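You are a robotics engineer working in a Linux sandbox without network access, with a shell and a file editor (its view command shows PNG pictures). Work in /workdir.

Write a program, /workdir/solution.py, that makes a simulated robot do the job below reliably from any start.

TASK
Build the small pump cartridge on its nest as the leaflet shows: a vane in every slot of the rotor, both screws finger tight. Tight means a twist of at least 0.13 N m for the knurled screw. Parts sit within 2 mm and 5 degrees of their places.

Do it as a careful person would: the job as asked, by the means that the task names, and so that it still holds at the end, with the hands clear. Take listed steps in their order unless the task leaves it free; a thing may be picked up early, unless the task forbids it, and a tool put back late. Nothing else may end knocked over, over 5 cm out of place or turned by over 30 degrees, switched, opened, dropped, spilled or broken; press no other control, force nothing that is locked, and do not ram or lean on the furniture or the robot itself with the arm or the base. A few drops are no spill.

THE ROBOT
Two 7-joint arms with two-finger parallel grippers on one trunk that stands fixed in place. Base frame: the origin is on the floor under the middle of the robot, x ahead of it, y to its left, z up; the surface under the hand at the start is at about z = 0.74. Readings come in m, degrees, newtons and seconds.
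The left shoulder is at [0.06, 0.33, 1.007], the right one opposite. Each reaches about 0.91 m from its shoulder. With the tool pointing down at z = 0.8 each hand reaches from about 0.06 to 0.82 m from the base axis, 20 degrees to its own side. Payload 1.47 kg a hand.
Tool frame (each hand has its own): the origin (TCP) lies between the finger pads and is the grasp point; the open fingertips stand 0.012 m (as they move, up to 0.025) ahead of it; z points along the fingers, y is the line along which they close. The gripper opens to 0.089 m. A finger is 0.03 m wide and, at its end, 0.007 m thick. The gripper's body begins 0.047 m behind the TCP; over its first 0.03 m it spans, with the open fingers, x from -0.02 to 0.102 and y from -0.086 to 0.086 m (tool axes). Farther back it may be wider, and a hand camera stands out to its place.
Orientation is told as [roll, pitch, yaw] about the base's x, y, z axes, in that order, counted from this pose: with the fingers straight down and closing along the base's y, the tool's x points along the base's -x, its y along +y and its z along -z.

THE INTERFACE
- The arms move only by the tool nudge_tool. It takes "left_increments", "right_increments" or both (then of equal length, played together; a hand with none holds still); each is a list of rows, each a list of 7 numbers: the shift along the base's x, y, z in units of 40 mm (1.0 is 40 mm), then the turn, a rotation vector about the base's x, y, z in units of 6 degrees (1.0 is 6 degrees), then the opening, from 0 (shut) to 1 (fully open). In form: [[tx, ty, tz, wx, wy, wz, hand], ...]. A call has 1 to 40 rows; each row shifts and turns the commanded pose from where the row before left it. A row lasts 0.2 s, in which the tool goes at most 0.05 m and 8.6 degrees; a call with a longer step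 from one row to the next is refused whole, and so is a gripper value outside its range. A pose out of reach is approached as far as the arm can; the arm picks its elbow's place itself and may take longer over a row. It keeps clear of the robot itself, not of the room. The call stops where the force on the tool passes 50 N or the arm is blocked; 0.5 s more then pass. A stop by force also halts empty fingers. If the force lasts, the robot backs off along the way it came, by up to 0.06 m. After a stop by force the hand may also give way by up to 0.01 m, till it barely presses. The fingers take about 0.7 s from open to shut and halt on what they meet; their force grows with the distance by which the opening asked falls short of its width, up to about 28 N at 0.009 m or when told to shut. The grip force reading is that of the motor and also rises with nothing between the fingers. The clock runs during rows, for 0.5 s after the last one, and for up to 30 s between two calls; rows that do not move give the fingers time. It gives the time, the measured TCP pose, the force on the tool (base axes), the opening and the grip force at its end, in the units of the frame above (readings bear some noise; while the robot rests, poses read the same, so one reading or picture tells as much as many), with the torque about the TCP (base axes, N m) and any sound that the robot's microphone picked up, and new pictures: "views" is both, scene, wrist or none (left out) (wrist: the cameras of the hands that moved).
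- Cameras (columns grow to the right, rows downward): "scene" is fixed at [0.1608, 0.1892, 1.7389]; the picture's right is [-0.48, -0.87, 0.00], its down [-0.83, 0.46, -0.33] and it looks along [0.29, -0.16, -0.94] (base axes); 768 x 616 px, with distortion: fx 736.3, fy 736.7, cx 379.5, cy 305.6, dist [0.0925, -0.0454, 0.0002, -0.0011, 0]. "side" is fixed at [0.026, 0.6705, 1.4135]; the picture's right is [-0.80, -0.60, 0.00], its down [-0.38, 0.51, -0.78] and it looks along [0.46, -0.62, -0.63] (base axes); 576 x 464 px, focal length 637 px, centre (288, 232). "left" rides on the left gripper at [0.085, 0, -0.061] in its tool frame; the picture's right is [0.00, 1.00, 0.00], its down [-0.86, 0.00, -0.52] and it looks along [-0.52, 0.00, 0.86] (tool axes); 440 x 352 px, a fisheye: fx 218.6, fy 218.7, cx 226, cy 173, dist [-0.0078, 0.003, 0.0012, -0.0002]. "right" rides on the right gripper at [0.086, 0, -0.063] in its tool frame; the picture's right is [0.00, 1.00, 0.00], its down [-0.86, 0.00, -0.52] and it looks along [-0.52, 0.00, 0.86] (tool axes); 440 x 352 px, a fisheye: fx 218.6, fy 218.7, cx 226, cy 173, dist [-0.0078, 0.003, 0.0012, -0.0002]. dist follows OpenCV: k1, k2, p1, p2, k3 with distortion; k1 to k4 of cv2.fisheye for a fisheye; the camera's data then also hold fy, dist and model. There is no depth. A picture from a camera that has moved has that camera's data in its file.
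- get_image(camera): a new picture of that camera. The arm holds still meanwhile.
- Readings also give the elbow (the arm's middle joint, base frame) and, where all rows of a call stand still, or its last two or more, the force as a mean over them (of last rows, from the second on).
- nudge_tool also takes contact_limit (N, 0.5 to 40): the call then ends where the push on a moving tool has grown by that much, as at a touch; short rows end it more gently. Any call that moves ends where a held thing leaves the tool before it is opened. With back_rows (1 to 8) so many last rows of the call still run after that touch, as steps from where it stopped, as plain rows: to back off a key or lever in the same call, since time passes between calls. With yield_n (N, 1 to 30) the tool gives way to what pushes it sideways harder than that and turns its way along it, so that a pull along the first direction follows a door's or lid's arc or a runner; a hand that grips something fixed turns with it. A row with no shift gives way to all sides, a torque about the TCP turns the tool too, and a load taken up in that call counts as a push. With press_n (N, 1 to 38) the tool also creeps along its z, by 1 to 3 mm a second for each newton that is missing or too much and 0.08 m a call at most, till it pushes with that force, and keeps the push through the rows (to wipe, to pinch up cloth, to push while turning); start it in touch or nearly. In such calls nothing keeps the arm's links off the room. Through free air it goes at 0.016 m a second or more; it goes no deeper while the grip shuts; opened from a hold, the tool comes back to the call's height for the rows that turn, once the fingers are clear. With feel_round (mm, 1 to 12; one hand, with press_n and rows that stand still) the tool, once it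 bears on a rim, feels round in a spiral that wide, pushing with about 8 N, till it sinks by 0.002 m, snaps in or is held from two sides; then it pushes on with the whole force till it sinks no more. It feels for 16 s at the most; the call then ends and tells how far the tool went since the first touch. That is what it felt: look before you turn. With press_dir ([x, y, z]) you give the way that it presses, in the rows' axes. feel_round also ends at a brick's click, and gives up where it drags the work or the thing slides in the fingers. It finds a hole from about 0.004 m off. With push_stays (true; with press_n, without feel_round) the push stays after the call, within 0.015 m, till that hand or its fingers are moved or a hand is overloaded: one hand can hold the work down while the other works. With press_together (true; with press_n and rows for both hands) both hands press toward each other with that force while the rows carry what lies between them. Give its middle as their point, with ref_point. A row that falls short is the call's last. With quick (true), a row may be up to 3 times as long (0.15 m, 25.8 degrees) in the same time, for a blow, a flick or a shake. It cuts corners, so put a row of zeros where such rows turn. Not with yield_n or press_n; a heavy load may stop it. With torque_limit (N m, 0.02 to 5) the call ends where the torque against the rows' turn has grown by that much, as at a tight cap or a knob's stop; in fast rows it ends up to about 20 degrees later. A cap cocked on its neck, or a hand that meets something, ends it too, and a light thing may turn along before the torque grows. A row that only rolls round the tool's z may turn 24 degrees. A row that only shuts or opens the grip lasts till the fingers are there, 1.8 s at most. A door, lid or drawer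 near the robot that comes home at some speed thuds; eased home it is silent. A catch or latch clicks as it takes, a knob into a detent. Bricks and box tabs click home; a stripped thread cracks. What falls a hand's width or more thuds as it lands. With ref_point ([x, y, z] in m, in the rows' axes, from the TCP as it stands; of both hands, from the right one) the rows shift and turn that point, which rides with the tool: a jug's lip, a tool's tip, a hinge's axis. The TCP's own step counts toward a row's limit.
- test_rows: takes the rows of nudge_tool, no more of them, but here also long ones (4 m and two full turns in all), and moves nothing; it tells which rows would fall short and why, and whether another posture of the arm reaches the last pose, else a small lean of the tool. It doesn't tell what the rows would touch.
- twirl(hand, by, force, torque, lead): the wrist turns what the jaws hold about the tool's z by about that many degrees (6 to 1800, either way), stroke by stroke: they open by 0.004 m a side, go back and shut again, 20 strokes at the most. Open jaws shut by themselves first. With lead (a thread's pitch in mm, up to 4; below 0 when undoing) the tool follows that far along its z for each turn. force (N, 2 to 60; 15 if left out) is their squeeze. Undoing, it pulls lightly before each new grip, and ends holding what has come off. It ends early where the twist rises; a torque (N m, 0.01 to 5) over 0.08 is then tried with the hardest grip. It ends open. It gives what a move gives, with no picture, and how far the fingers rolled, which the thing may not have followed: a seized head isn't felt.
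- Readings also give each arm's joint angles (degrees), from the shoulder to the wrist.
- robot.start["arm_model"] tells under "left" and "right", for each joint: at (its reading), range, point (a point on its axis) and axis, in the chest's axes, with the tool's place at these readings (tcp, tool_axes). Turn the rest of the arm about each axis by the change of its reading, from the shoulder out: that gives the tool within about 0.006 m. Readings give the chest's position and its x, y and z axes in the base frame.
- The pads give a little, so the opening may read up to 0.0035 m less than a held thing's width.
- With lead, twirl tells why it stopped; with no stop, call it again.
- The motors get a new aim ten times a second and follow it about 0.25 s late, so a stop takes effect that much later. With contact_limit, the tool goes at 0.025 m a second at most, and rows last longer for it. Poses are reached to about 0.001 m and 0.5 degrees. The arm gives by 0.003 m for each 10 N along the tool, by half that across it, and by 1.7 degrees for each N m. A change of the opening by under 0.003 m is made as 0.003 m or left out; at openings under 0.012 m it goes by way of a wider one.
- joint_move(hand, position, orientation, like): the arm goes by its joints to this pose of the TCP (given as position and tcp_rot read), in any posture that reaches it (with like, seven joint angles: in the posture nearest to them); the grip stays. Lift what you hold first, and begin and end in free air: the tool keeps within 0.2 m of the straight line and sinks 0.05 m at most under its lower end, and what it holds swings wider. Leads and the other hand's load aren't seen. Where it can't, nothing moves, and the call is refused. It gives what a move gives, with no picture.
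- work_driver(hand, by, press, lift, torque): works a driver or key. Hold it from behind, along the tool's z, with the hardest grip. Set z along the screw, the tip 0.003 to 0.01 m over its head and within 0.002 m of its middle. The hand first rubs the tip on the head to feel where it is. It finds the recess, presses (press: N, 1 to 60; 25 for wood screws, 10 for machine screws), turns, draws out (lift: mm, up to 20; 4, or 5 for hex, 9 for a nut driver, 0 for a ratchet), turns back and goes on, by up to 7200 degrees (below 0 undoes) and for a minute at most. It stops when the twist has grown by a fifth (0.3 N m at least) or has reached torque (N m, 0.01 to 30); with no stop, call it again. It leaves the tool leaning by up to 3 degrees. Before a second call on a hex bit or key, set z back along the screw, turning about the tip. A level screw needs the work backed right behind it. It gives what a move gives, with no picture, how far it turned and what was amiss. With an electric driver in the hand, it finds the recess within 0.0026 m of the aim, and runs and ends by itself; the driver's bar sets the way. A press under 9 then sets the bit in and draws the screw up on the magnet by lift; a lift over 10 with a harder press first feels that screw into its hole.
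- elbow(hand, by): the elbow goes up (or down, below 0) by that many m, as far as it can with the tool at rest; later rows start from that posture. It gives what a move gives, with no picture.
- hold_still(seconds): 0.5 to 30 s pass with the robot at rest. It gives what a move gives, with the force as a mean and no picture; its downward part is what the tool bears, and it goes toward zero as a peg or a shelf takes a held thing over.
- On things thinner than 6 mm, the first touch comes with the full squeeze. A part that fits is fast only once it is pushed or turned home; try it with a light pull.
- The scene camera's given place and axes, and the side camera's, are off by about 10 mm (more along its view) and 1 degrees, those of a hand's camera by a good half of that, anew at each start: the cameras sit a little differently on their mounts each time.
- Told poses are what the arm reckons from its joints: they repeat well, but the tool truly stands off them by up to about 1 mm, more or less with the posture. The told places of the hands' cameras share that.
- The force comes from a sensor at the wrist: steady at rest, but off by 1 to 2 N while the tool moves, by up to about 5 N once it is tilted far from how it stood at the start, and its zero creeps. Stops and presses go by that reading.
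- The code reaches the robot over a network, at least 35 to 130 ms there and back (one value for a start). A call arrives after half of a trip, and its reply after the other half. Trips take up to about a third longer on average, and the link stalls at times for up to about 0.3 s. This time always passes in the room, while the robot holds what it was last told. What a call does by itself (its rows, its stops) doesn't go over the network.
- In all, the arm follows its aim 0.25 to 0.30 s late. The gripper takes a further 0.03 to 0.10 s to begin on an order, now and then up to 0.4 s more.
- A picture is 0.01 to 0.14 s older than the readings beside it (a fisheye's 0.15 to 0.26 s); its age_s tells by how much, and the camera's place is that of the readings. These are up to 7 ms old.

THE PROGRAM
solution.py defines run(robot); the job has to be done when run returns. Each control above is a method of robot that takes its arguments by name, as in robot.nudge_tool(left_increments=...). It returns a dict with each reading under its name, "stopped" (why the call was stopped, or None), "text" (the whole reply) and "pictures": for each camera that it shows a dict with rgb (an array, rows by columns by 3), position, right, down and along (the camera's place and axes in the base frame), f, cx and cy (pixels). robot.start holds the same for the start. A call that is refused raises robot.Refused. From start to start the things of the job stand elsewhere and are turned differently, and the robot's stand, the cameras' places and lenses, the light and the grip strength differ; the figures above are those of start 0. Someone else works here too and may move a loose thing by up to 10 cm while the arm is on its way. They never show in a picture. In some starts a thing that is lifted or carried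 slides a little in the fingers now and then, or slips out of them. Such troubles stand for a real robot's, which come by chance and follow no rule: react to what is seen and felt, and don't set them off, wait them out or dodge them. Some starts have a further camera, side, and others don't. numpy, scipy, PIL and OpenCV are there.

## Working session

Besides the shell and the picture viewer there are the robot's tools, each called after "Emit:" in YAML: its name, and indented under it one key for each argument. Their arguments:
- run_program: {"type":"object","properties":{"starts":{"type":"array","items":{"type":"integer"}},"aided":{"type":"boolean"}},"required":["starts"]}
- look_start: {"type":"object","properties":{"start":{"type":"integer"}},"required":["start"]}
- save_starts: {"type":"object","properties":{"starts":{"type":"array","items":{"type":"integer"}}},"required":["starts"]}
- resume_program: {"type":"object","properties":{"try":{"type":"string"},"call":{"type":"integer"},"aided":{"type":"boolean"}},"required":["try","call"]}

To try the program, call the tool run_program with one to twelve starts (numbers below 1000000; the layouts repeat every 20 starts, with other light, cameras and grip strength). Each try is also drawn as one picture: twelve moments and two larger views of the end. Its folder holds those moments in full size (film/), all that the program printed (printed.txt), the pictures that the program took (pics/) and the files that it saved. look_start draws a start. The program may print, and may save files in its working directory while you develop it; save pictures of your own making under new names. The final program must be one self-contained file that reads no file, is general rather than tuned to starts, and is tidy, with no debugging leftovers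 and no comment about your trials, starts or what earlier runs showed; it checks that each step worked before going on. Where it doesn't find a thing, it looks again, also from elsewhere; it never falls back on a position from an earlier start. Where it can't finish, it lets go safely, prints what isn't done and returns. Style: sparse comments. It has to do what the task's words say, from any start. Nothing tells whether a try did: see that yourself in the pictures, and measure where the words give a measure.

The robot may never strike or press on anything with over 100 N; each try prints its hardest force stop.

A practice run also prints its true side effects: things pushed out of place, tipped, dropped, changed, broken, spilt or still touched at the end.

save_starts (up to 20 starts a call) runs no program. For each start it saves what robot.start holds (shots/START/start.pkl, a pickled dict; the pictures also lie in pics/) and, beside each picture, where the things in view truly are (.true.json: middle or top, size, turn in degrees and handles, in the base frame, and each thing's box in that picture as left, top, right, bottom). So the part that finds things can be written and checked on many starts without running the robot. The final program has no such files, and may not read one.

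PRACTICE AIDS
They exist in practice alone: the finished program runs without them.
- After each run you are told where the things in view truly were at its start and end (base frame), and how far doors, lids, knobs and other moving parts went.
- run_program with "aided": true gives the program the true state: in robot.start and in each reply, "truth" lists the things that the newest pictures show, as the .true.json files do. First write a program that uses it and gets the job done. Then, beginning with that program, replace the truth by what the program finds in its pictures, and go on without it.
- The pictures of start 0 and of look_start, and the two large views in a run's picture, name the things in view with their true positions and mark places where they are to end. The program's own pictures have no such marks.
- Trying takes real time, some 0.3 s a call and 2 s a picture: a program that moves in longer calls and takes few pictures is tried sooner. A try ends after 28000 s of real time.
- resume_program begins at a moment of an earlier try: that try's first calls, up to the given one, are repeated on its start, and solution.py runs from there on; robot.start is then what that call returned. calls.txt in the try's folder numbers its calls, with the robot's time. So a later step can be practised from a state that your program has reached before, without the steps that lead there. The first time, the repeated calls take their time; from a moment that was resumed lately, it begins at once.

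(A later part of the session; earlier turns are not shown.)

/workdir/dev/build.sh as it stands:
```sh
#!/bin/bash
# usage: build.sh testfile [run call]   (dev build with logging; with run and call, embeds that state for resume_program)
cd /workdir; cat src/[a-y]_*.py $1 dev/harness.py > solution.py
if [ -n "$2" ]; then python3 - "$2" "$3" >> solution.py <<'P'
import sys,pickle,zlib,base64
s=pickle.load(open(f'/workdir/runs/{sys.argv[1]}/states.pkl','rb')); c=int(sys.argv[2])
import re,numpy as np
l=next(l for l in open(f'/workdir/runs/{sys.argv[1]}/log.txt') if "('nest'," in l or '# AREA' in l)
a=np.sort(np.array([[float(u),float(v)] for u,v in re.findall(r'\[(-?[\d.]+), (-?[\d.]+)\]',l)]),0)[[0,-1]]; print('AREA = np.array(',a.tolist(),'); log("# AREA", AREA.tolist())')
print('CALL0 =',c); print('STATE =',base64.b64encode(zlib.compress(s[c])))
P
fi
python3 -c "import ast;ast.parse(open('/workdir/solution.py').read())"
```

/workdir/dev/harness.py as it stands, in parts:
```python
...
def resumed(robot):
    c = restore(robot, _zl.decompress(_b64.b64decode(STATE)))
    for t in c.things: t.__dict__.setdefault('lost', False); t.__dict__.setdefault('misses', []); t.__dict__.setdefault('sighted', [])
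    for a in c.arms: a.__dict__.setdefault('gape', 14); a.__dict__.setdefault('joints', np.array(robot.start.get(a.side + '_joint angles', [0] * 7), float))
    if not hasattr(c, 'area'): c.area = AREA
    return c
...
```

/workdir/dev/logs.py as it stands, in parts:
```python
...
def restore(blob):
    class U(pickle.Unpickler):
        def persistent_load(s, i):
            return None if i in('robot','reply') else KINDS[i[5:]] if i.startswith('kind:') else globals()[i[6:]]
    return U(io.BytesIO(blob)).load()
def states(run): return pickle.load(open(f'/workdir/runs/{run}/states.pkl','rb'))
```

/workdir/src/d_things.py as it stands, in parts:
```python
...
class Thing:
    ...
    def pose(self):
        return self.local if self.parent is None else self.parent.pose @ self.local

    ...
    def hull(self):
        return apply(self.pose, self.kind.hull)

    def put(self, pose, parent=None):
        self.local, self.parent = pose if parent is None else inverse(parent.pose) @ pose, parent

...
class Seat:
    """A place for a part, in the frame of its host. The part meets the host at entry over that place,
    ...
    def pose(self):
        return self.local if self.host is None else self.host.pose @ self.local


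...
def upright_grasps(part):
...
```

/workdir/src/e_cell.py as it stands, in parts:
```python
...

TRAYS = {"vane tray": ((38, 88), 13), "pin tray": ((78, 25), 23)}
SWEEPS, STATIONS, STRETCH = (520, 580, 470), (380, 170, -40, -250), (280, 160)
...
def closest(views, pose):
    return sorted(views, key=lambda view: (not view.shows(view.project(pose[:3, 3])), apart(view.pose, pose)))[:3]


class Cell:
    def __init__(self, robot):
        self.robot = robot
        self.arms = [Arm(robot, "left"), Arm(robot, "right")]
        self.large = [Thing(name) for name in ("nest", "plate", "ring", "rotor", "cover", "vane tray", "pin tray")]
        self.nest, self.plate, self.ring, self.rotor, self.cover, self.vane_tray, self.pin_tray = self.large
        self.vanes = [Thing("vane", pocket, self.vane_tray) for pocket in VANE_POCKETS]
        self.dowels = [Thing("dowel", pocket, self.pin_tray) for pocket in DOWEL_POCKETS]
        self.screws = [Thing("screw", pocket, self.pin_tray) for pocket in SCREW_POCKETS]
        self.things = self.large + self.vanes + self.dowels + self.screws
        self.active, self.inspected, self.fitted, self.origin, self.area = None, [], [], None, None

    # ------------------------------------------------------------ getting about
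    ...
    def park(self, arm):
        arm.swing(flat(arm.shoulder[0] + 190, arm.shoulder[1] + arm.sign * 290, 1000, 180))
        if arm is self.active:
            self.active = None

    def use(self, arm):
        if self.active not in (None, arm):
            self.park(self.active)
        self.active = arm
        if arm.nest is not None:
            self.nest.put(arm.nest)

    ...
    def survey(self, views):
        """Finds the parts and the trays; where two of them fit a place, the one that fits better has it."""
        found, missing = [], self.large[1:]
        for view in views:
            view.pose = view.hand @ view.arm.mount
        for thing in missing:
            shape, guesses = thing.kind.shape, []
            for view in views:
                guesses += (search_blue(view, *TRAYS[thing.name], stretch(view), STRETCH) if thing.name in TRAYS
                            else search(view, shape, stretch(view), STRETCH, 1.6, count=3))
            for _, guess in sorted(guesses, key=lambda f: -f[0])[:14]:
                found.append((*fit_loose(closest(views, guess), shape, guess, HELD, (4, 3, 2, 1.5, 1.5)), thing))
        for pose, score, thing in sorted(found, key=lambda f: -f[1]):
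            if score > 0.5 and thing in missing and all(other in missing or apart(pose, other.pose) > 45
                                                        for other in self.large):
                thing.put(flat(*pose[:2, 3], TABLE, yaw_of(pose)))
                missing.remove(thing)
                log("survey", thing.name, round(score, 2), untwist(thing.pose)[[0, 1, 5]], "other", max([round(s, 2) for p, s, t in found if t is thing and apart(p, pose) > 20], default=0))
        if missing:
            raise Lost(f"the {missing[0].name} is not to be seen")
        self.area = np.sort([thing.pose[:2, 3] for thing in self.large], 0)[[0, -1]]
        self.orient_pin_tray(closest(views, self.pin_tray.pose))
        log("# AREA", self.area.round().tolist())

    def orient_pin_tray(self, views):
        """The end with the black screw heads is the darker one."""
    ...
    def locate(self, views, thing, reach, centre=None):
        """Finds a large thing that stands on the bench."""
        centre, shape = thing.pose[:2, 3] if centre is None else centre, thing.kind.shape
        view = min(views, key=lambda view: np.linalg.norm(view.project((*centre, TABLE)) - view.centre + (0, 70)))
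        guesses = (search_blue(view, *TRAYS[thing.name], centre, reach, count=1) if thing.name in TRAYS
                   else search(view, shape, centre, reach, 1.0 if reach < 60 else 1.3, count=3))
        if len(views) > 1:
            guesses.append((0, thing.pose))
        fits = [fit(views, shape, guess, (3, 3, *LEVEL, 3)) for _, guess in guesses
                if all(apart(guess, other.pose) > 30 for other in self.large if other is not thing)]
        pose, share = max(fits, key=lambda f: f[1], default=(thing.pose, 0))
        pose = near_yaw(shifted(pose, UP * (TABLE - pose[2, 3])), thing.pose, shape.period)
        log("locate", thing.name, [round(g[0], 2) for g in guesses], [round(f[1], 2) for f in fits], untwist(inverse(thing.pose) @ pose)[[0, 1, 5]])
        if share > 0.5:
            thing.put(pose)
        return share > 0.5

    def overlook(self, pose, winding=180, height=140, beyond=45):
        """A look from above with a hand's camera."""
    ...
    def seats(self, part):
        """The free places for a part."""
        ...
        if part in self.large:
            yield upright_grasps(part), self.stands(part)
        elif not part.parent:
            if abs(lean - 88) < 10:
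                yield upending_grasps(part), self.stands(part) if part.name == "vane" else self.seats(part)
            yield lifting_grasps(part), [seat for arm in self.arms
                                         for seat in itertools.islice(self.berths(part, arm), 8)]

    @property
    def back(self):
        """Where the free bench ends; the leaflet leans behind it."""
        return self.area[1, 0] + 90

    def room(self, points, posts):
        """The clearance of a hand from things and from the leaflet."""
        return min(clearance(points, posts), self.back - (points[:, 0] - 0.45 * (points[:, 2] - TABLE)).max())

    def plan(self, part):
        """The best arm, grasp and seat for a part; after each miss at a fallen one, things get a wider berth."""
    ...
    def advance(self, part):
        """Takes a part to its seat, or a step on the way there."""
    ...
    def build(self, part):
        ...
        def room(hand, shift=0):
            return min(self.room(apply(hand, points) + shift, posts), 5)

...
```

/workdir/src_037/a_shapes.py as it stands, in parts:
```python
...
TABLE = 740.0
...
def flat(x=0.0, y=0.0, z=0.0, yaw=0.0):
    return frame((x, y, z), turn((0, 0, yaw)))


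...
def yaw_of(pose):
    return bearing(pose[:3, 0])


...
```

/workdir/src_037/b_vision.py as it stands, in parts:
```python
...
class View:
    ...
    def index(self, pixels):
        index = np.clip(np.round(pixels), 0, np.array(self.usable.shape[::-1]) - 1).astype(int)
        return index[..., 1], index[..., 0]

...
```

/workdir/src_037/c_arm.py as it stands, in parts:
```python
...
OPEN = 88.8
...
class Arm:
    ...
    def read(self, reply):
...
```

View /workdir/runs/045_start75/film.png

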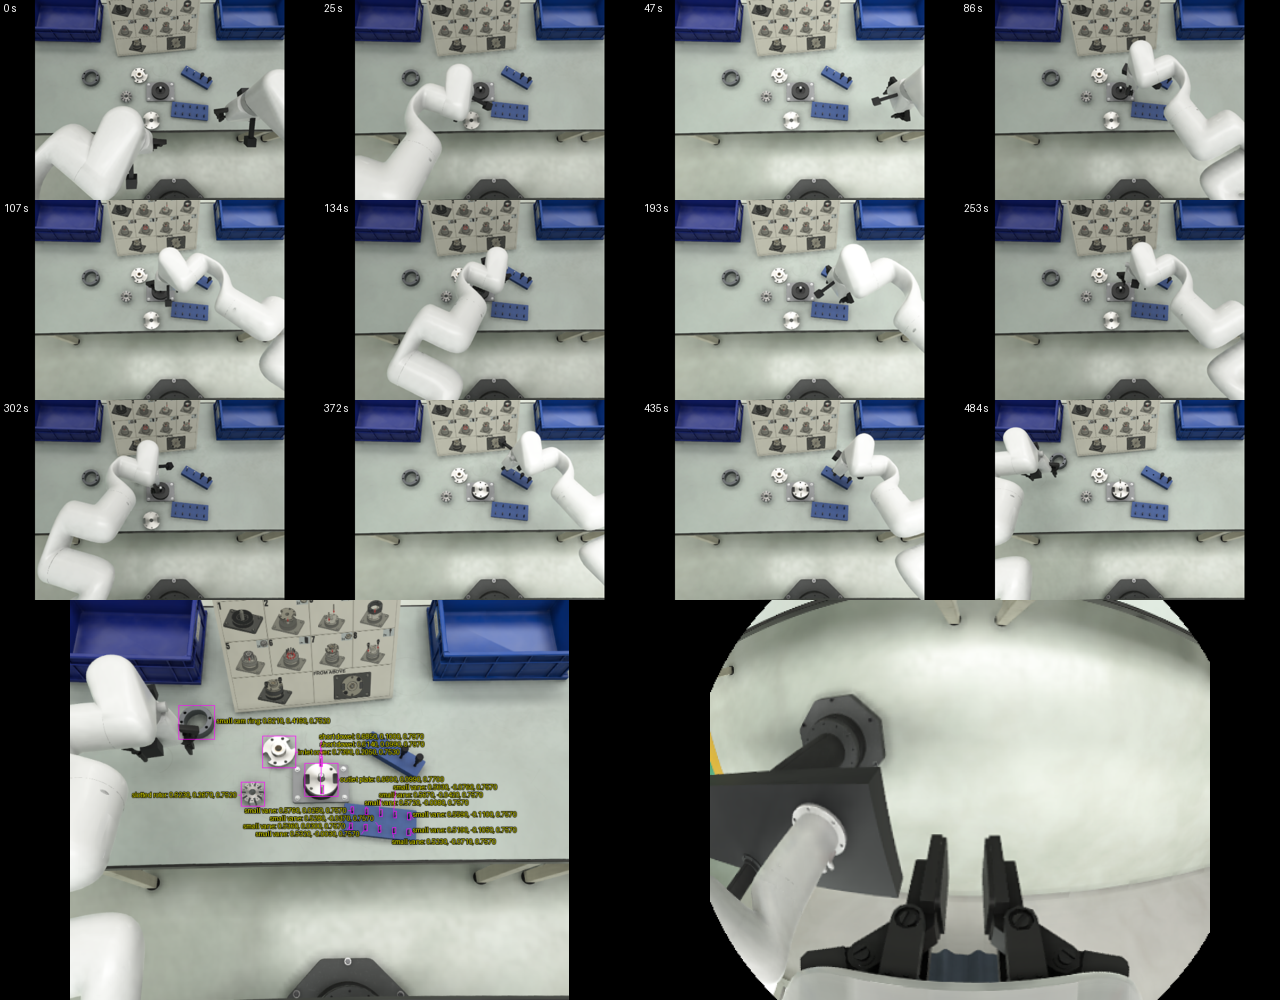

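```bash
cd /workdir; python3 - <<'P'
p='src/e_cell.py'; s=open(p).read()
old=s[s.index('    @property\n    def back(self):'):s.index('    def room(self, points, posts):')]
s=s.replace(old,'')
s=s.replace('''"""The clearance of a hand from things and from the leaflet."""''','''"""The clearance of a hand from things and from the leaflet, which leans behind the free bench."""''')
old='''        self.active, self.inspected, self.fitted, self.origin, self.area = None, [], [], None, None
'''
assert old in s
s=s.replace(old,'''        self.inspected, self.fitted = [], []
        self.active = self.origin = self.area = self.back = None
''')
old='''        self.orient_pin_tray(closest(views, self.pin_tray.pose))
'''
s=s.replace(old,'''        self.back = self.area[1, 0] + 90
'''+old)
old='''        if share > 0.5:
            thing.put(pose)
        return share > 0.5
'''
assert old in s
s=s.replace(old,'''        if share > 0.5:
            thing.put(pose)
            self.back = max(self.back, thing.hull[:, 0].max())
        return share > 0.5
''')
open(p,'w').write(s)
P
grep -n "self.back" src/*.py; tail -8 runs/045_start75/log.txt | cut -c1-150; grep -n "^ 19[0-9]" runs/045_start75/log.txt | cut -c1-200 | head -5
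cd dev; cat > q9.py <<'P'
import logs
from logs import *
import lib
lib.log=lambda *a: print('   ',*a)
S=states('045_start75')
for name,places in (('ring',[(821,416),(826,445),(800,380),(790,520)]),('cover',[(835,205),(820,150)]),('rotor',[(830,300)]),('pin tray',[(800,-85),(780,-160)])):
  for xy in places:
    c=restore(S[187] if name!='pin tray' else S[122]); c.back=c.area[1,0]+90
    t=next(t for t in c.large if t.name==name); t.put(flat(*xy,TABLE,yaw_of(t.pose)))
    part=t if name!='pin tray' else c.dowels[0]
    if name in('cover','rotor'): c.ring.put(c.seats(c.ring)[0].pose@flat(),c.nest) if False else None
    for back in (c.back,max(c.back,t.hull[:,0].max())):
        c.back=back; print(name,xy,round(back),end='')
        try: c.plan(part)
        except Trouble as e: print('   ',e)
P
python3 q9.py
```

```text
src/e_cell.py:35:        self.active = self.origin = self.area = self.back = None
src/e_cell.py:142:        self.back = self.area[1, 0] + 90
src/e_cell.py:241:            self.back = max(self.back, thing.hull[:, 0].max())
src/e_cell.py:390:        return min(clearance(points, posts), self.back - (points[:, 0] - 0.45 * (points[:, 2] - TABLE)).max())
src/e_cell.py:829:                if borne and pose[0, 3] < self.back:
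                ~~~~~~~~~^^^^^^
  File "solution.py", line 1369, in pick
    arm, grasp, seat = self.plan(part)
                       ~~~~~~~~~^^^^^^
  File "solution.py", line 1356, in plan
    raise Cramped(f"no hand can bring the {part.name} to its place")
<run_path>.Cramped: no hand can bring the ring to its place

99: 190 swing left [ -0.  41. -16.  67.  14.  68. 146.] 1.9
100: 192 locate ring [0.12, 0.07, 0.04] [0.14, 0.1, 0.05] [ 36.64 -18.74  58.89]
101: 194 locate ring [0.4, 0.15, 0.12] [0.87, 0.15, 0.12] [ 83.79 -51.05  -4.88]
102: 194 Traceback (most recent call last):
ring (821, 416) 828    no hand can bring the ring to its place
ring (821, 416) 862    plan ring ('left', 47.1, 'w', 83, 'lean', 18, 18, 'room', 2.5, 2.5, 'wind', 27, 132, 'nest', [650.0, 100.0])
ring (826, 445) 828    no hand can bring the ring to its place
ring (826, 445) 867    plan ring ('left', 47.8, 'w', 83, 'lean', 18, 18, 'room', 2.5, 2.5, 'wind', 335, 262, 'nest', [650.0, 100.0])
ring (800, 380) 828    no hand can bring the ring to its place
ring (800, 380) 841    plan ring ('left', 29.8, 'w', 83, 'lean', 12, 12, 'room', 4.6, 4.6, 'wind', 330, 252, 'nest', [650.0, 100.0])
ring (790, 520) 828    plan ring ('left', 31.6, 'w', 83, 'lean', 12, 12, 'room', 4.6, 4.6, 'wind', 329, 262, 'nest', [650.0, 100.0])
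ring (790, 520) 831    plan ring ('left', 31.6, 'w', 83, 'lean', 12, 12, 'room', 4.6, 4.6, 'wind', 329, 262, 'nest', [650.0, 100.0])
cover (835, 205) 828    no hand can bring the cover to its place
cover (835, 205) 876    plan cover ('left', 28.3, 'w', 37.8, 'lean', 18, 18, 'room', 12.6, 12.0, 'wind', 189, 172, 'nest', [650.0, 100.0])
cover (820, 150) 828    plan cover ('left', 67.0, 'w', 37.8, 'lean', 25, 25, 'room', 1.1, 20.0, 'wind', 23, 22, None, [563.0, 495.0])
cover (820, 150) 861    plan cover ('left', 27.9, 'w', 37.8, 'lean', 18, 18, 'room', 12.6, 12.0, 'wind', 193, 172, 'nest', [650.0, 100.0])
rotor (830, 300) 828    no hand can bring the rotor to its place
rotor (830, 300) 856    plan rotor ('left', 32.7, 'w', 53, 'lean', 25, 25, 'room', 11.5, 19.7, 'wind', 182, 202, 'nest', [650.0, 100.0])
pin tray (800, -85) 828    no hand can bring the dowel to its place
pin tray (800, -85) 861    no hand can bring the dowel to its place
pin tray (780, -160) 828    plan dowel ('right', 29.8, 'w', 6, 'lean', 18, 18, 'room', 9.6, 14.3, 'wind', 20, 35, 'plate', [685.0, 99.0])
pin tray (780, -160) 841    plan dowel ('right', 29.8, 'w', 6, 'lean', 18, 18, 'room', 9.6, 14.3, 'wind', 20, 35, 'plate', [685.0, 99.0])
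```

```bash
cd /workdir; sed -n 186,196p runs/045_start75/calls.txt; cat > dev/r8.py <<'P'

MAXCALLS = 200
def run(robot):
    c = resumed(robot); c.back = c.area[1, 0] + 90
    for a in c.arms:
        if a.side + '_position' in robot.start:
            a.read(robot.start); a.aim = a.pose; a.opening = min(a.width, OPEN)
    c.active = None; c.use(c.arms[0])
    c.build(c.ring)
    c.park(c.active)
    print(''.join(l[:150].rstrip() + '\n' for l in _lines))
P
bash dev/build.sh dev/r8.py 045_start75 187
```

```text
186 463.5 s nudge_tool
187 463.6 s get_image
188 465.4 s nudge_tool
189 470.1 s joint_move
190 474.9 s joint_move
191 478.3 s nudge_tool
192 478.3 s get_image
193 484.2 s nudge_tool
194 484.3 s get_image
```

Emit:
resume_program:
  try: "045_start75"
  call: 193

```text
start 75: the program ran to its end; ended at 536 s after 30 calls; force stops 0; side effects: none; picture: runs/046_start75/film.png
truly, at the start (base frame, m): outlet plate middle [0.501, 0.146, 0.75], turned 93.0 degrees; small cam ring middle [0.726, 0.446, 0.752], turned -166.0 degrees; slotted rotor middle [0.623, 0.267, 0.752], turned -54.0 degrees; small vane middle [0.536, 0.03, 0.757], turned -7.0 degrees; small vane middle [0.532, -0.003, 0.757], turned -7.0 degrees; small vane middle [0.528, -0.037, 0.757], turned -7.0 degrees; small vane middle [0.523, -0.071, 0.757], turned -7.0 degrees; small vane middle [0.519, -0.105, 0.757], turned -7.0 degrees; small vane middle [0.576, 0.025, 0.757], turned -7.0 degrees; small vane middle [0.572, -0.008, 0.757], turned -7.0 degrees; small vane middle [0.567, -0.042, 0.757], turned -7.0 degrees; small vane middle [0.563, -0.076, 0.757], turned -7.0 degrees; small vane middle [0.559, -0.11, 0.757], turned -7.0 degrees; inlet cover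 middle [0.739, 0.205, 0.753], turned -60.0 degrees; short dowel middle [0.756, -0.036, 0.771], turned -124.0 degrees; short dowel middle [0.733, -0.069, 0.771], turned -124.0 degrees
truly, at the end (base frame, m): outlet plate middle [0.65, 0.099, 0.77], turned 90.0 degrees; small cam ring middle [0.65, 0.099, 0.792], turned 91.0 degrees; slotted rotor middle [0.623, 0.267, 0.752], turned -54.0 degrees; small vane middle [0.536, 0.03, 0.757], turned -7.0 degrees; small vane middle [0.532, -0.003, 0.757], turned -7.0 degrees; small vane middle [0.528, -0.037, 0.757], turned -7.0 degrees; small vane middle [0.523, -0.071, 0.757], turned -7.0 degrees; small vane middle [0.519, -0.105, 0.757], turned -7.0 degrees; small vane middle [0.576, 0.025, 0.757], turned -7.0 degrees; small vane middle [0.572, -0.008, 0.757], turned -7.0 degrees; small vane middle [0.567, -0.042, 0.757], turned -7.0 degrees; small vane middle [0.563, -0.076, 0.757], turned -7.0 degrees; small vane middle [0.559, -0.11, 0.757], turned -7.0 degrees; inlet cover middle [0.739, 0.205, 0.753], turned -60.0 degrees; short dowel middle [0.756, -0.036, 0.771], turned -124.0 degrees; short dowel middle [0.733, -0.069, 0.771], turned -124.0 degrees
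   0 # AREA [[501.0, -85.0], [738.0, 445.0]]
 187 # advance ring t 486.0
 187 plan ring ('left', 23.2, 'w', 83, 'lean', 6, 6, 'room', 3.1, 6.8, 'wind', 334, 261, 'nest', [649.0, 99.0])
 189 locate ring [0.91, 0.29, 0.11] [0.78, 0.13, 0.09] [0.04 0.99 0.14]
 198 grip 83.8 [ 1.   0.9 -0.1] [-0.47  0.14 -0.7   0.02  0.1   0.23]
 200 held ring 0.61 [ 0.    0.07 -0.06 -0.06 -0.31 -0.42] y 0.06
 202 held ring 0.6 [-0.    0.07 -0.44  0.09  0.88 -0.41] y 0.15
 206 over [-0.04  0.33 47.1  -0.2 ] [ 0.7  0.2 -5.5]
 208 down 0 [ 0.36  0.53  2.4  -0.2 ] [ 0.6  0.2 -5.4]
 212 seated [ 0.16 -0.07 -0.1  -0.2 ] [ 0.3  0.2 -4.7]
 215 measure ring 0.74 [0.06 0.02 0.26] [  -0.06   -0.02 -179.12]
 215 truth []
 217 swing left [-56. -25.  -1. 136.  -0.  69. -56.] 0.7

 real 50 cpu 2
```

```bash
cd /workdir; cat > dev/r8.py <<'P'

MAXCALLS = 200
def run(robot):
    c = resumed(robot); c.back = 865
    for a in c.arms:
        if a.side + '_position' in robot.start:
            a.read(robot.start); a.aim = a.pose; a.opening = min(a.width, OPEN)
    c.active = None; c.use(c.arms[0])
    home = c.ring.pose
    c.ways = lambda part: [(upright_grasps(part), [Seat(None, flat(821, 416, TABLE, yaw), 0) for yaw in range(0, 360, 30)])]
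    c.advance(c.ring)
    del c.ways
    c.ring.put(home); c.ring.lost = False; c.back = c.area[1, 0] + 90
    c.build(c.ring)
    c.park(c.active)
    print(''.join(l[:150].rstrip() + '\n' for l in _lines))
P
bash dev/build.sh dev/r8.py 045_start75 187
```

```text
(no output)
```

Emit:
resume_program:
  try: "045_start75"
  call: 193

```text
start 75: the program ran to its end; ended at 486 s after 0 calls; force stops 0; side effects: none; picture: runs/047_start75/film.png
truly, at the start (base frame, m): outlet plate middle [0.501, 0.146, 0.75], turned 93.0 degrees; small cam ring middle [0.726, 0.446, 0.752], turned -166.0 degrees; slotted rotor middle [0.623, 0.267, 0.752], turned -54.0 degrees; small vane middle [0.536, 0.03, 0.757], turned -7.0 degrees; small vane middle [0.532, -0.003, 0.757], turned -7.0 degrees; small vane middle [0.528, -0.037, 0.757], turned -7.0 degrees; small vane middle [0.523, -0.071, 0.757], turned -7.0 degrees; small vane middle [0.519, -0.105, 0.757], turned -7.0 degrees; small vane middle [0.576, 0.025, 0.757], turned -7.0 degrees; small vane middle [0.572, -0.008, 0.757], turned -7.0 degrees; small vane middle [0.567, -0.042, 0.757], turned -7.0 degrees; small vane middle [0.563, -0.076, 0.757], turned -7.0 degrees; small vane middle [0.559, -0.11, 0.757], turned -7.0 degrees; inlet cover middle [0.739, 0.205, 0.753], turned -60.0 degrees; short dowel middle [0.756, -0.036, 0.771], turned -124.0 degrees; short dowel middle [0.733, -0.069, 0.771], turned -124.0 degrees
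truly, at the end (base frame, m): outlet plate middle [0.65, 0.099, 0.77], turned 90.0 degrees; small cam ring middle [0.726, 0.446, 0.752], turned -166.0 degrees; slotted rotor middle [0.623, 0.267, 0.752], turned -54.0 degrees; small vane middle [0.536, 0.03, 0.757], turned -7.0 degrees; small vane middle [0.532, -0.003, 0.757], turned -7.0 degrees; small vane middle [0.528, -0.037, 0.757], turned -7.0 degrees; small vane middle [0.523, -0.071, 0.757], turned -7.0 degrees; small vane middle [0.519, -0.105, 0.757], turned -7.0 degrees; small vane middle [0.576, 0.025, 0.757], turned -7.0 degrees; small vane middle [0.572, -0.008, 0.757], turned -7.0 degrees; small vane middle [0.567, -0.042, 0.757], turned -7.0 degrees; small vane middle [0.563, -0.076, 0.757], turned -7.0 degrees; small vane middle [0.559, -0.11, 0.757], turned -7.0 degrees; inlet cover middle [0.739, 0.205, 0.753], turned -60.0 degrees; short dowel middle [0.756, -0.036, 0.771], turned -124.0 degrees; short dowel middle [0.733, -0.069, 0.771], turned -124.0 degrees
ile "solution.py", line 1882, in run
    c.advance(c.ring)
    ~~~~~~~~~^^^^^^^^
  File "solution.py", line 1941, in g
    _robot.states[len(_robot.log) - 1 + globals().get("CALL0", 0)] = snapshot(self); log('#', name, *[getattr(x, 'name', '') for x in a], 't', _robot.last.get('time'))
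                                                                     ~~~~~~~~^^^^^^
  File "solution.py", line 1922, in snapshot
    import io; f = io.BytesIO(); _P(f).dump(cell); return f.getvalue()
                                 ~~~~~~~~~~^^^^^^
AttributeError: Can't get local object 'run.<locals>.<lambda>'

 real 0 cpu 0
```

```bash
cd /workdir; sed -i 's/    c.ways = lambda part:/    ways = Cell.ways; Cell.ways = lambda self, part:/; s/    del c.ways/    Cell.ways = ways/' dev/r8.py; bash dev/build.sh dev/r8.py 045_start75 187
```

```text
(no output)
```

Emit:
resume_program:
  try: "045_start75"
  call: 193

```text
start 75: the program ran to its end; ended at 578 s after 48 calls; force stops 0; side effects: none; picture: runs/048_start75/film.png
truly, at the start (base frame, m): outlet plate middle [0.501, 0.146, 0.75], turned 93.0 degrees; small cam ring middle [0.726, 0.446, 0.752], turned -166.0 degrees; slotted rotor middle [0.623, 0.267, 0.752], turned -54.0 degrees; small vane middle [0.536, 0.03, 0.757], turned -7.0 degrees; small vane middle [0.532, -0.003, 0.757], turned -7.0 degrees; small vane middle [0.528, -0.037, 0.757], turned -7.0 degrees; small vane middle [0.523, -0.071, 0.757], turned -7.0 degrees; small vane middle [0.519, -0.105, 0.757], turned -7.0 degrees; small vane middle [0.576, 0.025, 0.757], turned -7.0 degrees; small vane middle [0.572, -0.008, 0.757], turned -7.0 degrees; small vane middle [0.567, -0.042, 0.757], turned -7.0 degrees; small vane middle [0.563, -0.076, 0.757], turned -7.0 degrees; small vane middle [0.559, -0.11, 0.757], turned -7.0 degrees; inlet cover middle [0.739, 0.205, 0.753], turned -60.0 degrees; short dowel middle [0.756, -0.036, 0.771], turned -124.0 degrees; short dowel middle [0.733, -0.069, 0.771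], turned -124.0 degrees
truly, at the end (base frame, m): outlet plate middle [0.65, 0.099, 0.77], turned 90.0 degrees; small cam ring middle [0.65, 0.099, 0.792], turned 90.0 degrees; slotted rotor middle [0.623, 0.267, 0.752], turned -54.0 degrees; small vane middle [0.536, 0.03, 0.757], turned -7.0 degrees; small vane middle [0.532, -0.003, 0.757], turned -7.0 degrees; small vane middle [0.528, -0.037, 0.757], turned -7.0 degrees; small vane middle [0.523, -0.071, 0.757], turned -7.0 degrees; small vane middle [0.519, -0.105, 0.757], turned -7.0 degrees; small vane middle [0.576, 0.025, 0.757], turned -7.0 degrees; small vane middle [0.572, -0.008, 0.757], turned -7.0 degrees; small vane middle [0.567, -0.042, 0.757], turned -7.0 degrees; small vane middle [0.563, -0.076, 0.757], turned -7.0 degrees; small vane middle [0.559, -0.11, 0.757], turned -7.0 degrees; inlet cover middle [0.739, 0.205, 0.753], turned -60.0 degrees; short dowel middle [0.756, -0.036, 0.771], turned -124.0 degrees; short dowel middle [0.733, -0.069, 0.771], turned -124.0 degrees
   0 # AREA [[501.0, -85.0], [738.0, 445.0]]
 187 # advance ring t 486.0
 187 plan ring ('left', 39.5, 'w', 83, 'lean', 18, 18, 'room', 2.5, 6.0, 'wind', 34, 24, None, [821.0, 416.0])
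 189 locate ring [0.72, 0.22, 0.11] [0.71, 0.08, 0.11] [0.12 0.71 0.01]
 193 grip 83.8 [-3.2  0.8  5.9] [-0.1   0.13 -1.08 -0.04  0.1  -0.14]
 195 held ring 0.57 [-0.   -0.22 -0.02  0.   -0.04  0.17] y -0.22
 197 held ring 0.76 [-0.    0.01 -0.53  0.03  0.58  1.11] y -0.2
 202 over [ 0.43 -0.07  2.19 -0.08] [ 0.6 -0.3 -5.3]
 204 down 0 [ 0.03 -0.17  0.29 -0.08] [ 0.5 -0.2 -5.1]
 204 seated [ 0.03 -0.17  0.29 -0.08] [ 0.5 -0.2 -5.1]
 206 truth []
 206 # advance ring t 516.1
 206 plan ring ('left', 23.2, 'w', 83, 'lean', 6, 6, 'room', 3.1, 6.8, 'wind', 334, 261, 'nest', [649.0, 99.0])
 209 locate ring [0.13, 0.05, 0.04] [0.14, 0.13, 0.07] [ 35.25 -23.08 -86.5 ]
 211 locate ring [0.41, 0.16, 0.13] [0.89, 0.16, 0.1] [ 84.33 -51.22 -14.34]
 211 plan ring ('left', 44.6, 'w', 83, 'lean', 18, 18, 'room', 2.5, 2.5, 'wind', 333, 271, 'nest', [649.0, 99.0])
 213 locate ring [0.82, 0.29, 0.14] [0.77, 0.12, 0.13] [ 0.67  1.11 -0.29]
 217 grip 83.2 [-2.4 -0.9  3.6] [ 0.37  0.32 -1.03 -0.13 -0.1  -0.09]
 219 held ring 0.8 [-0.    0.17 -0.12 -0.    0.05  0.03] y 0.17
 221 held ring 0.91 [-0.    0.01 -0.06 -0.    0.11 -0.05] y 0.18
 224 over [-0.28  0.1  46.94 -0.15] [ 0.5  0.3 -5.5]
 226 down 0 [ 0.52 -0.21  3.54 -0.15] [ 0.5  0.1 -5.2]
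 230 seated [ 0.41  0.56 -0.06 -0.18] [ 0.3  0.  -5.5]
 233 measure ring 0.62 [ 0.94  0.44 -0.31] [  -0.94   -0.45 -179.69]
 233 truth []
 235 swing left [-56. -25.  -1. 136.  -0.  70. -56.] 0.6

 real 82 cpu 2
```

```bash
cd /workdir; python3 dev/final.py; cp solution.py dev/final_049.py; rm -rf src_049; mkdir src_049; cp src/*.py src_049/; diff dev/final_034.py solution.py; python3 -c "
import ast,importlib.util
s=open('/workdir/solution.py').read(); ast.parse(s)
spec=importlib.util.spec_from_file_location('s','/workdir/solution.py'); m=importlib.util.module_from_spec(spec); spec.loader.exec_module(m); print('ok', max(map(len,s.splitlines())))"; grep -n "log(\|truth\|open(" solution.py
```

```text
1826 lines
777c777
< VANE_CIRCLE, SLOT_ROOT, RING_BORE = 21.3, 15.25, (30.8, 27.7)
---
> VANE_CIRCLE, VANE_LEAN, SLOT_ROOT, RING_BORE = 21.3, 1.3, 15.25, (30.8, 27.7)
958c958,959
<         self.active, self.inspected, self.fitted, self.origin, self.area = None, [], [], None, None
---
>         self.inspected, self.fitted = [], []
>         self.active = self.origin = self.area = self.back = None
1061a1063
>         self.back = self.area[1, 0] + 90
1153a1156
>             self.back = max(self.back, thing.hull[:, 0].max())
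1297,1301d1299
<     @property
<     def back(self):
<         """Where the free bench ends; the leaflet leans behind it."""
<         return self.area[1, 0] + 90
< 
1303c1301
<         """The clearance of a hand from things and from the leaflet."""
---
>         """The clearance of a hand from things and from the leaflet, which leans behind the free bench."""
1467c1465,1466
<         """Turns the rotor true by the vane, and slides the vane to the root of its slot."""
---
>         """Turns the rotor true by the vane, and brings the vane just short of the root of its slot. There it is
>         held leaning outwards, so that it lands on its outer corner and rocks towards the root."""
1477c1476,1478
<         if self.slot_span(vane.pose)[1] > VANE_CIRCLE + 7:
---
>         if self.slot_span(vane.pose)[1] < VANE_CIRCLE + 7:
>             return
>         for _ in range(2):
1478a1480,1487
>             if apart(vane.pose, self.rotor.pose) < VANE_CIRCLE + 0.3:
>                 break
>         root, foot = vane.pose, frame(vane.pose[:3, 3])
>         lean = foot @ frame(0.4 * way + 0.5 * UP, turn(VANE_LEAN * np.cross(UP, way))) @ inverse(foot)
>         arm.go(lean @ arm.aim, speed=1, rest=1)
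>         for _ in range(3):
>             if (vane.pose - root)[:3, 3] @ way < 0.4:
>                 arm.go(shifted(arm.aim, 0.5 * way), speed=1, rest=1)
ok 120
```

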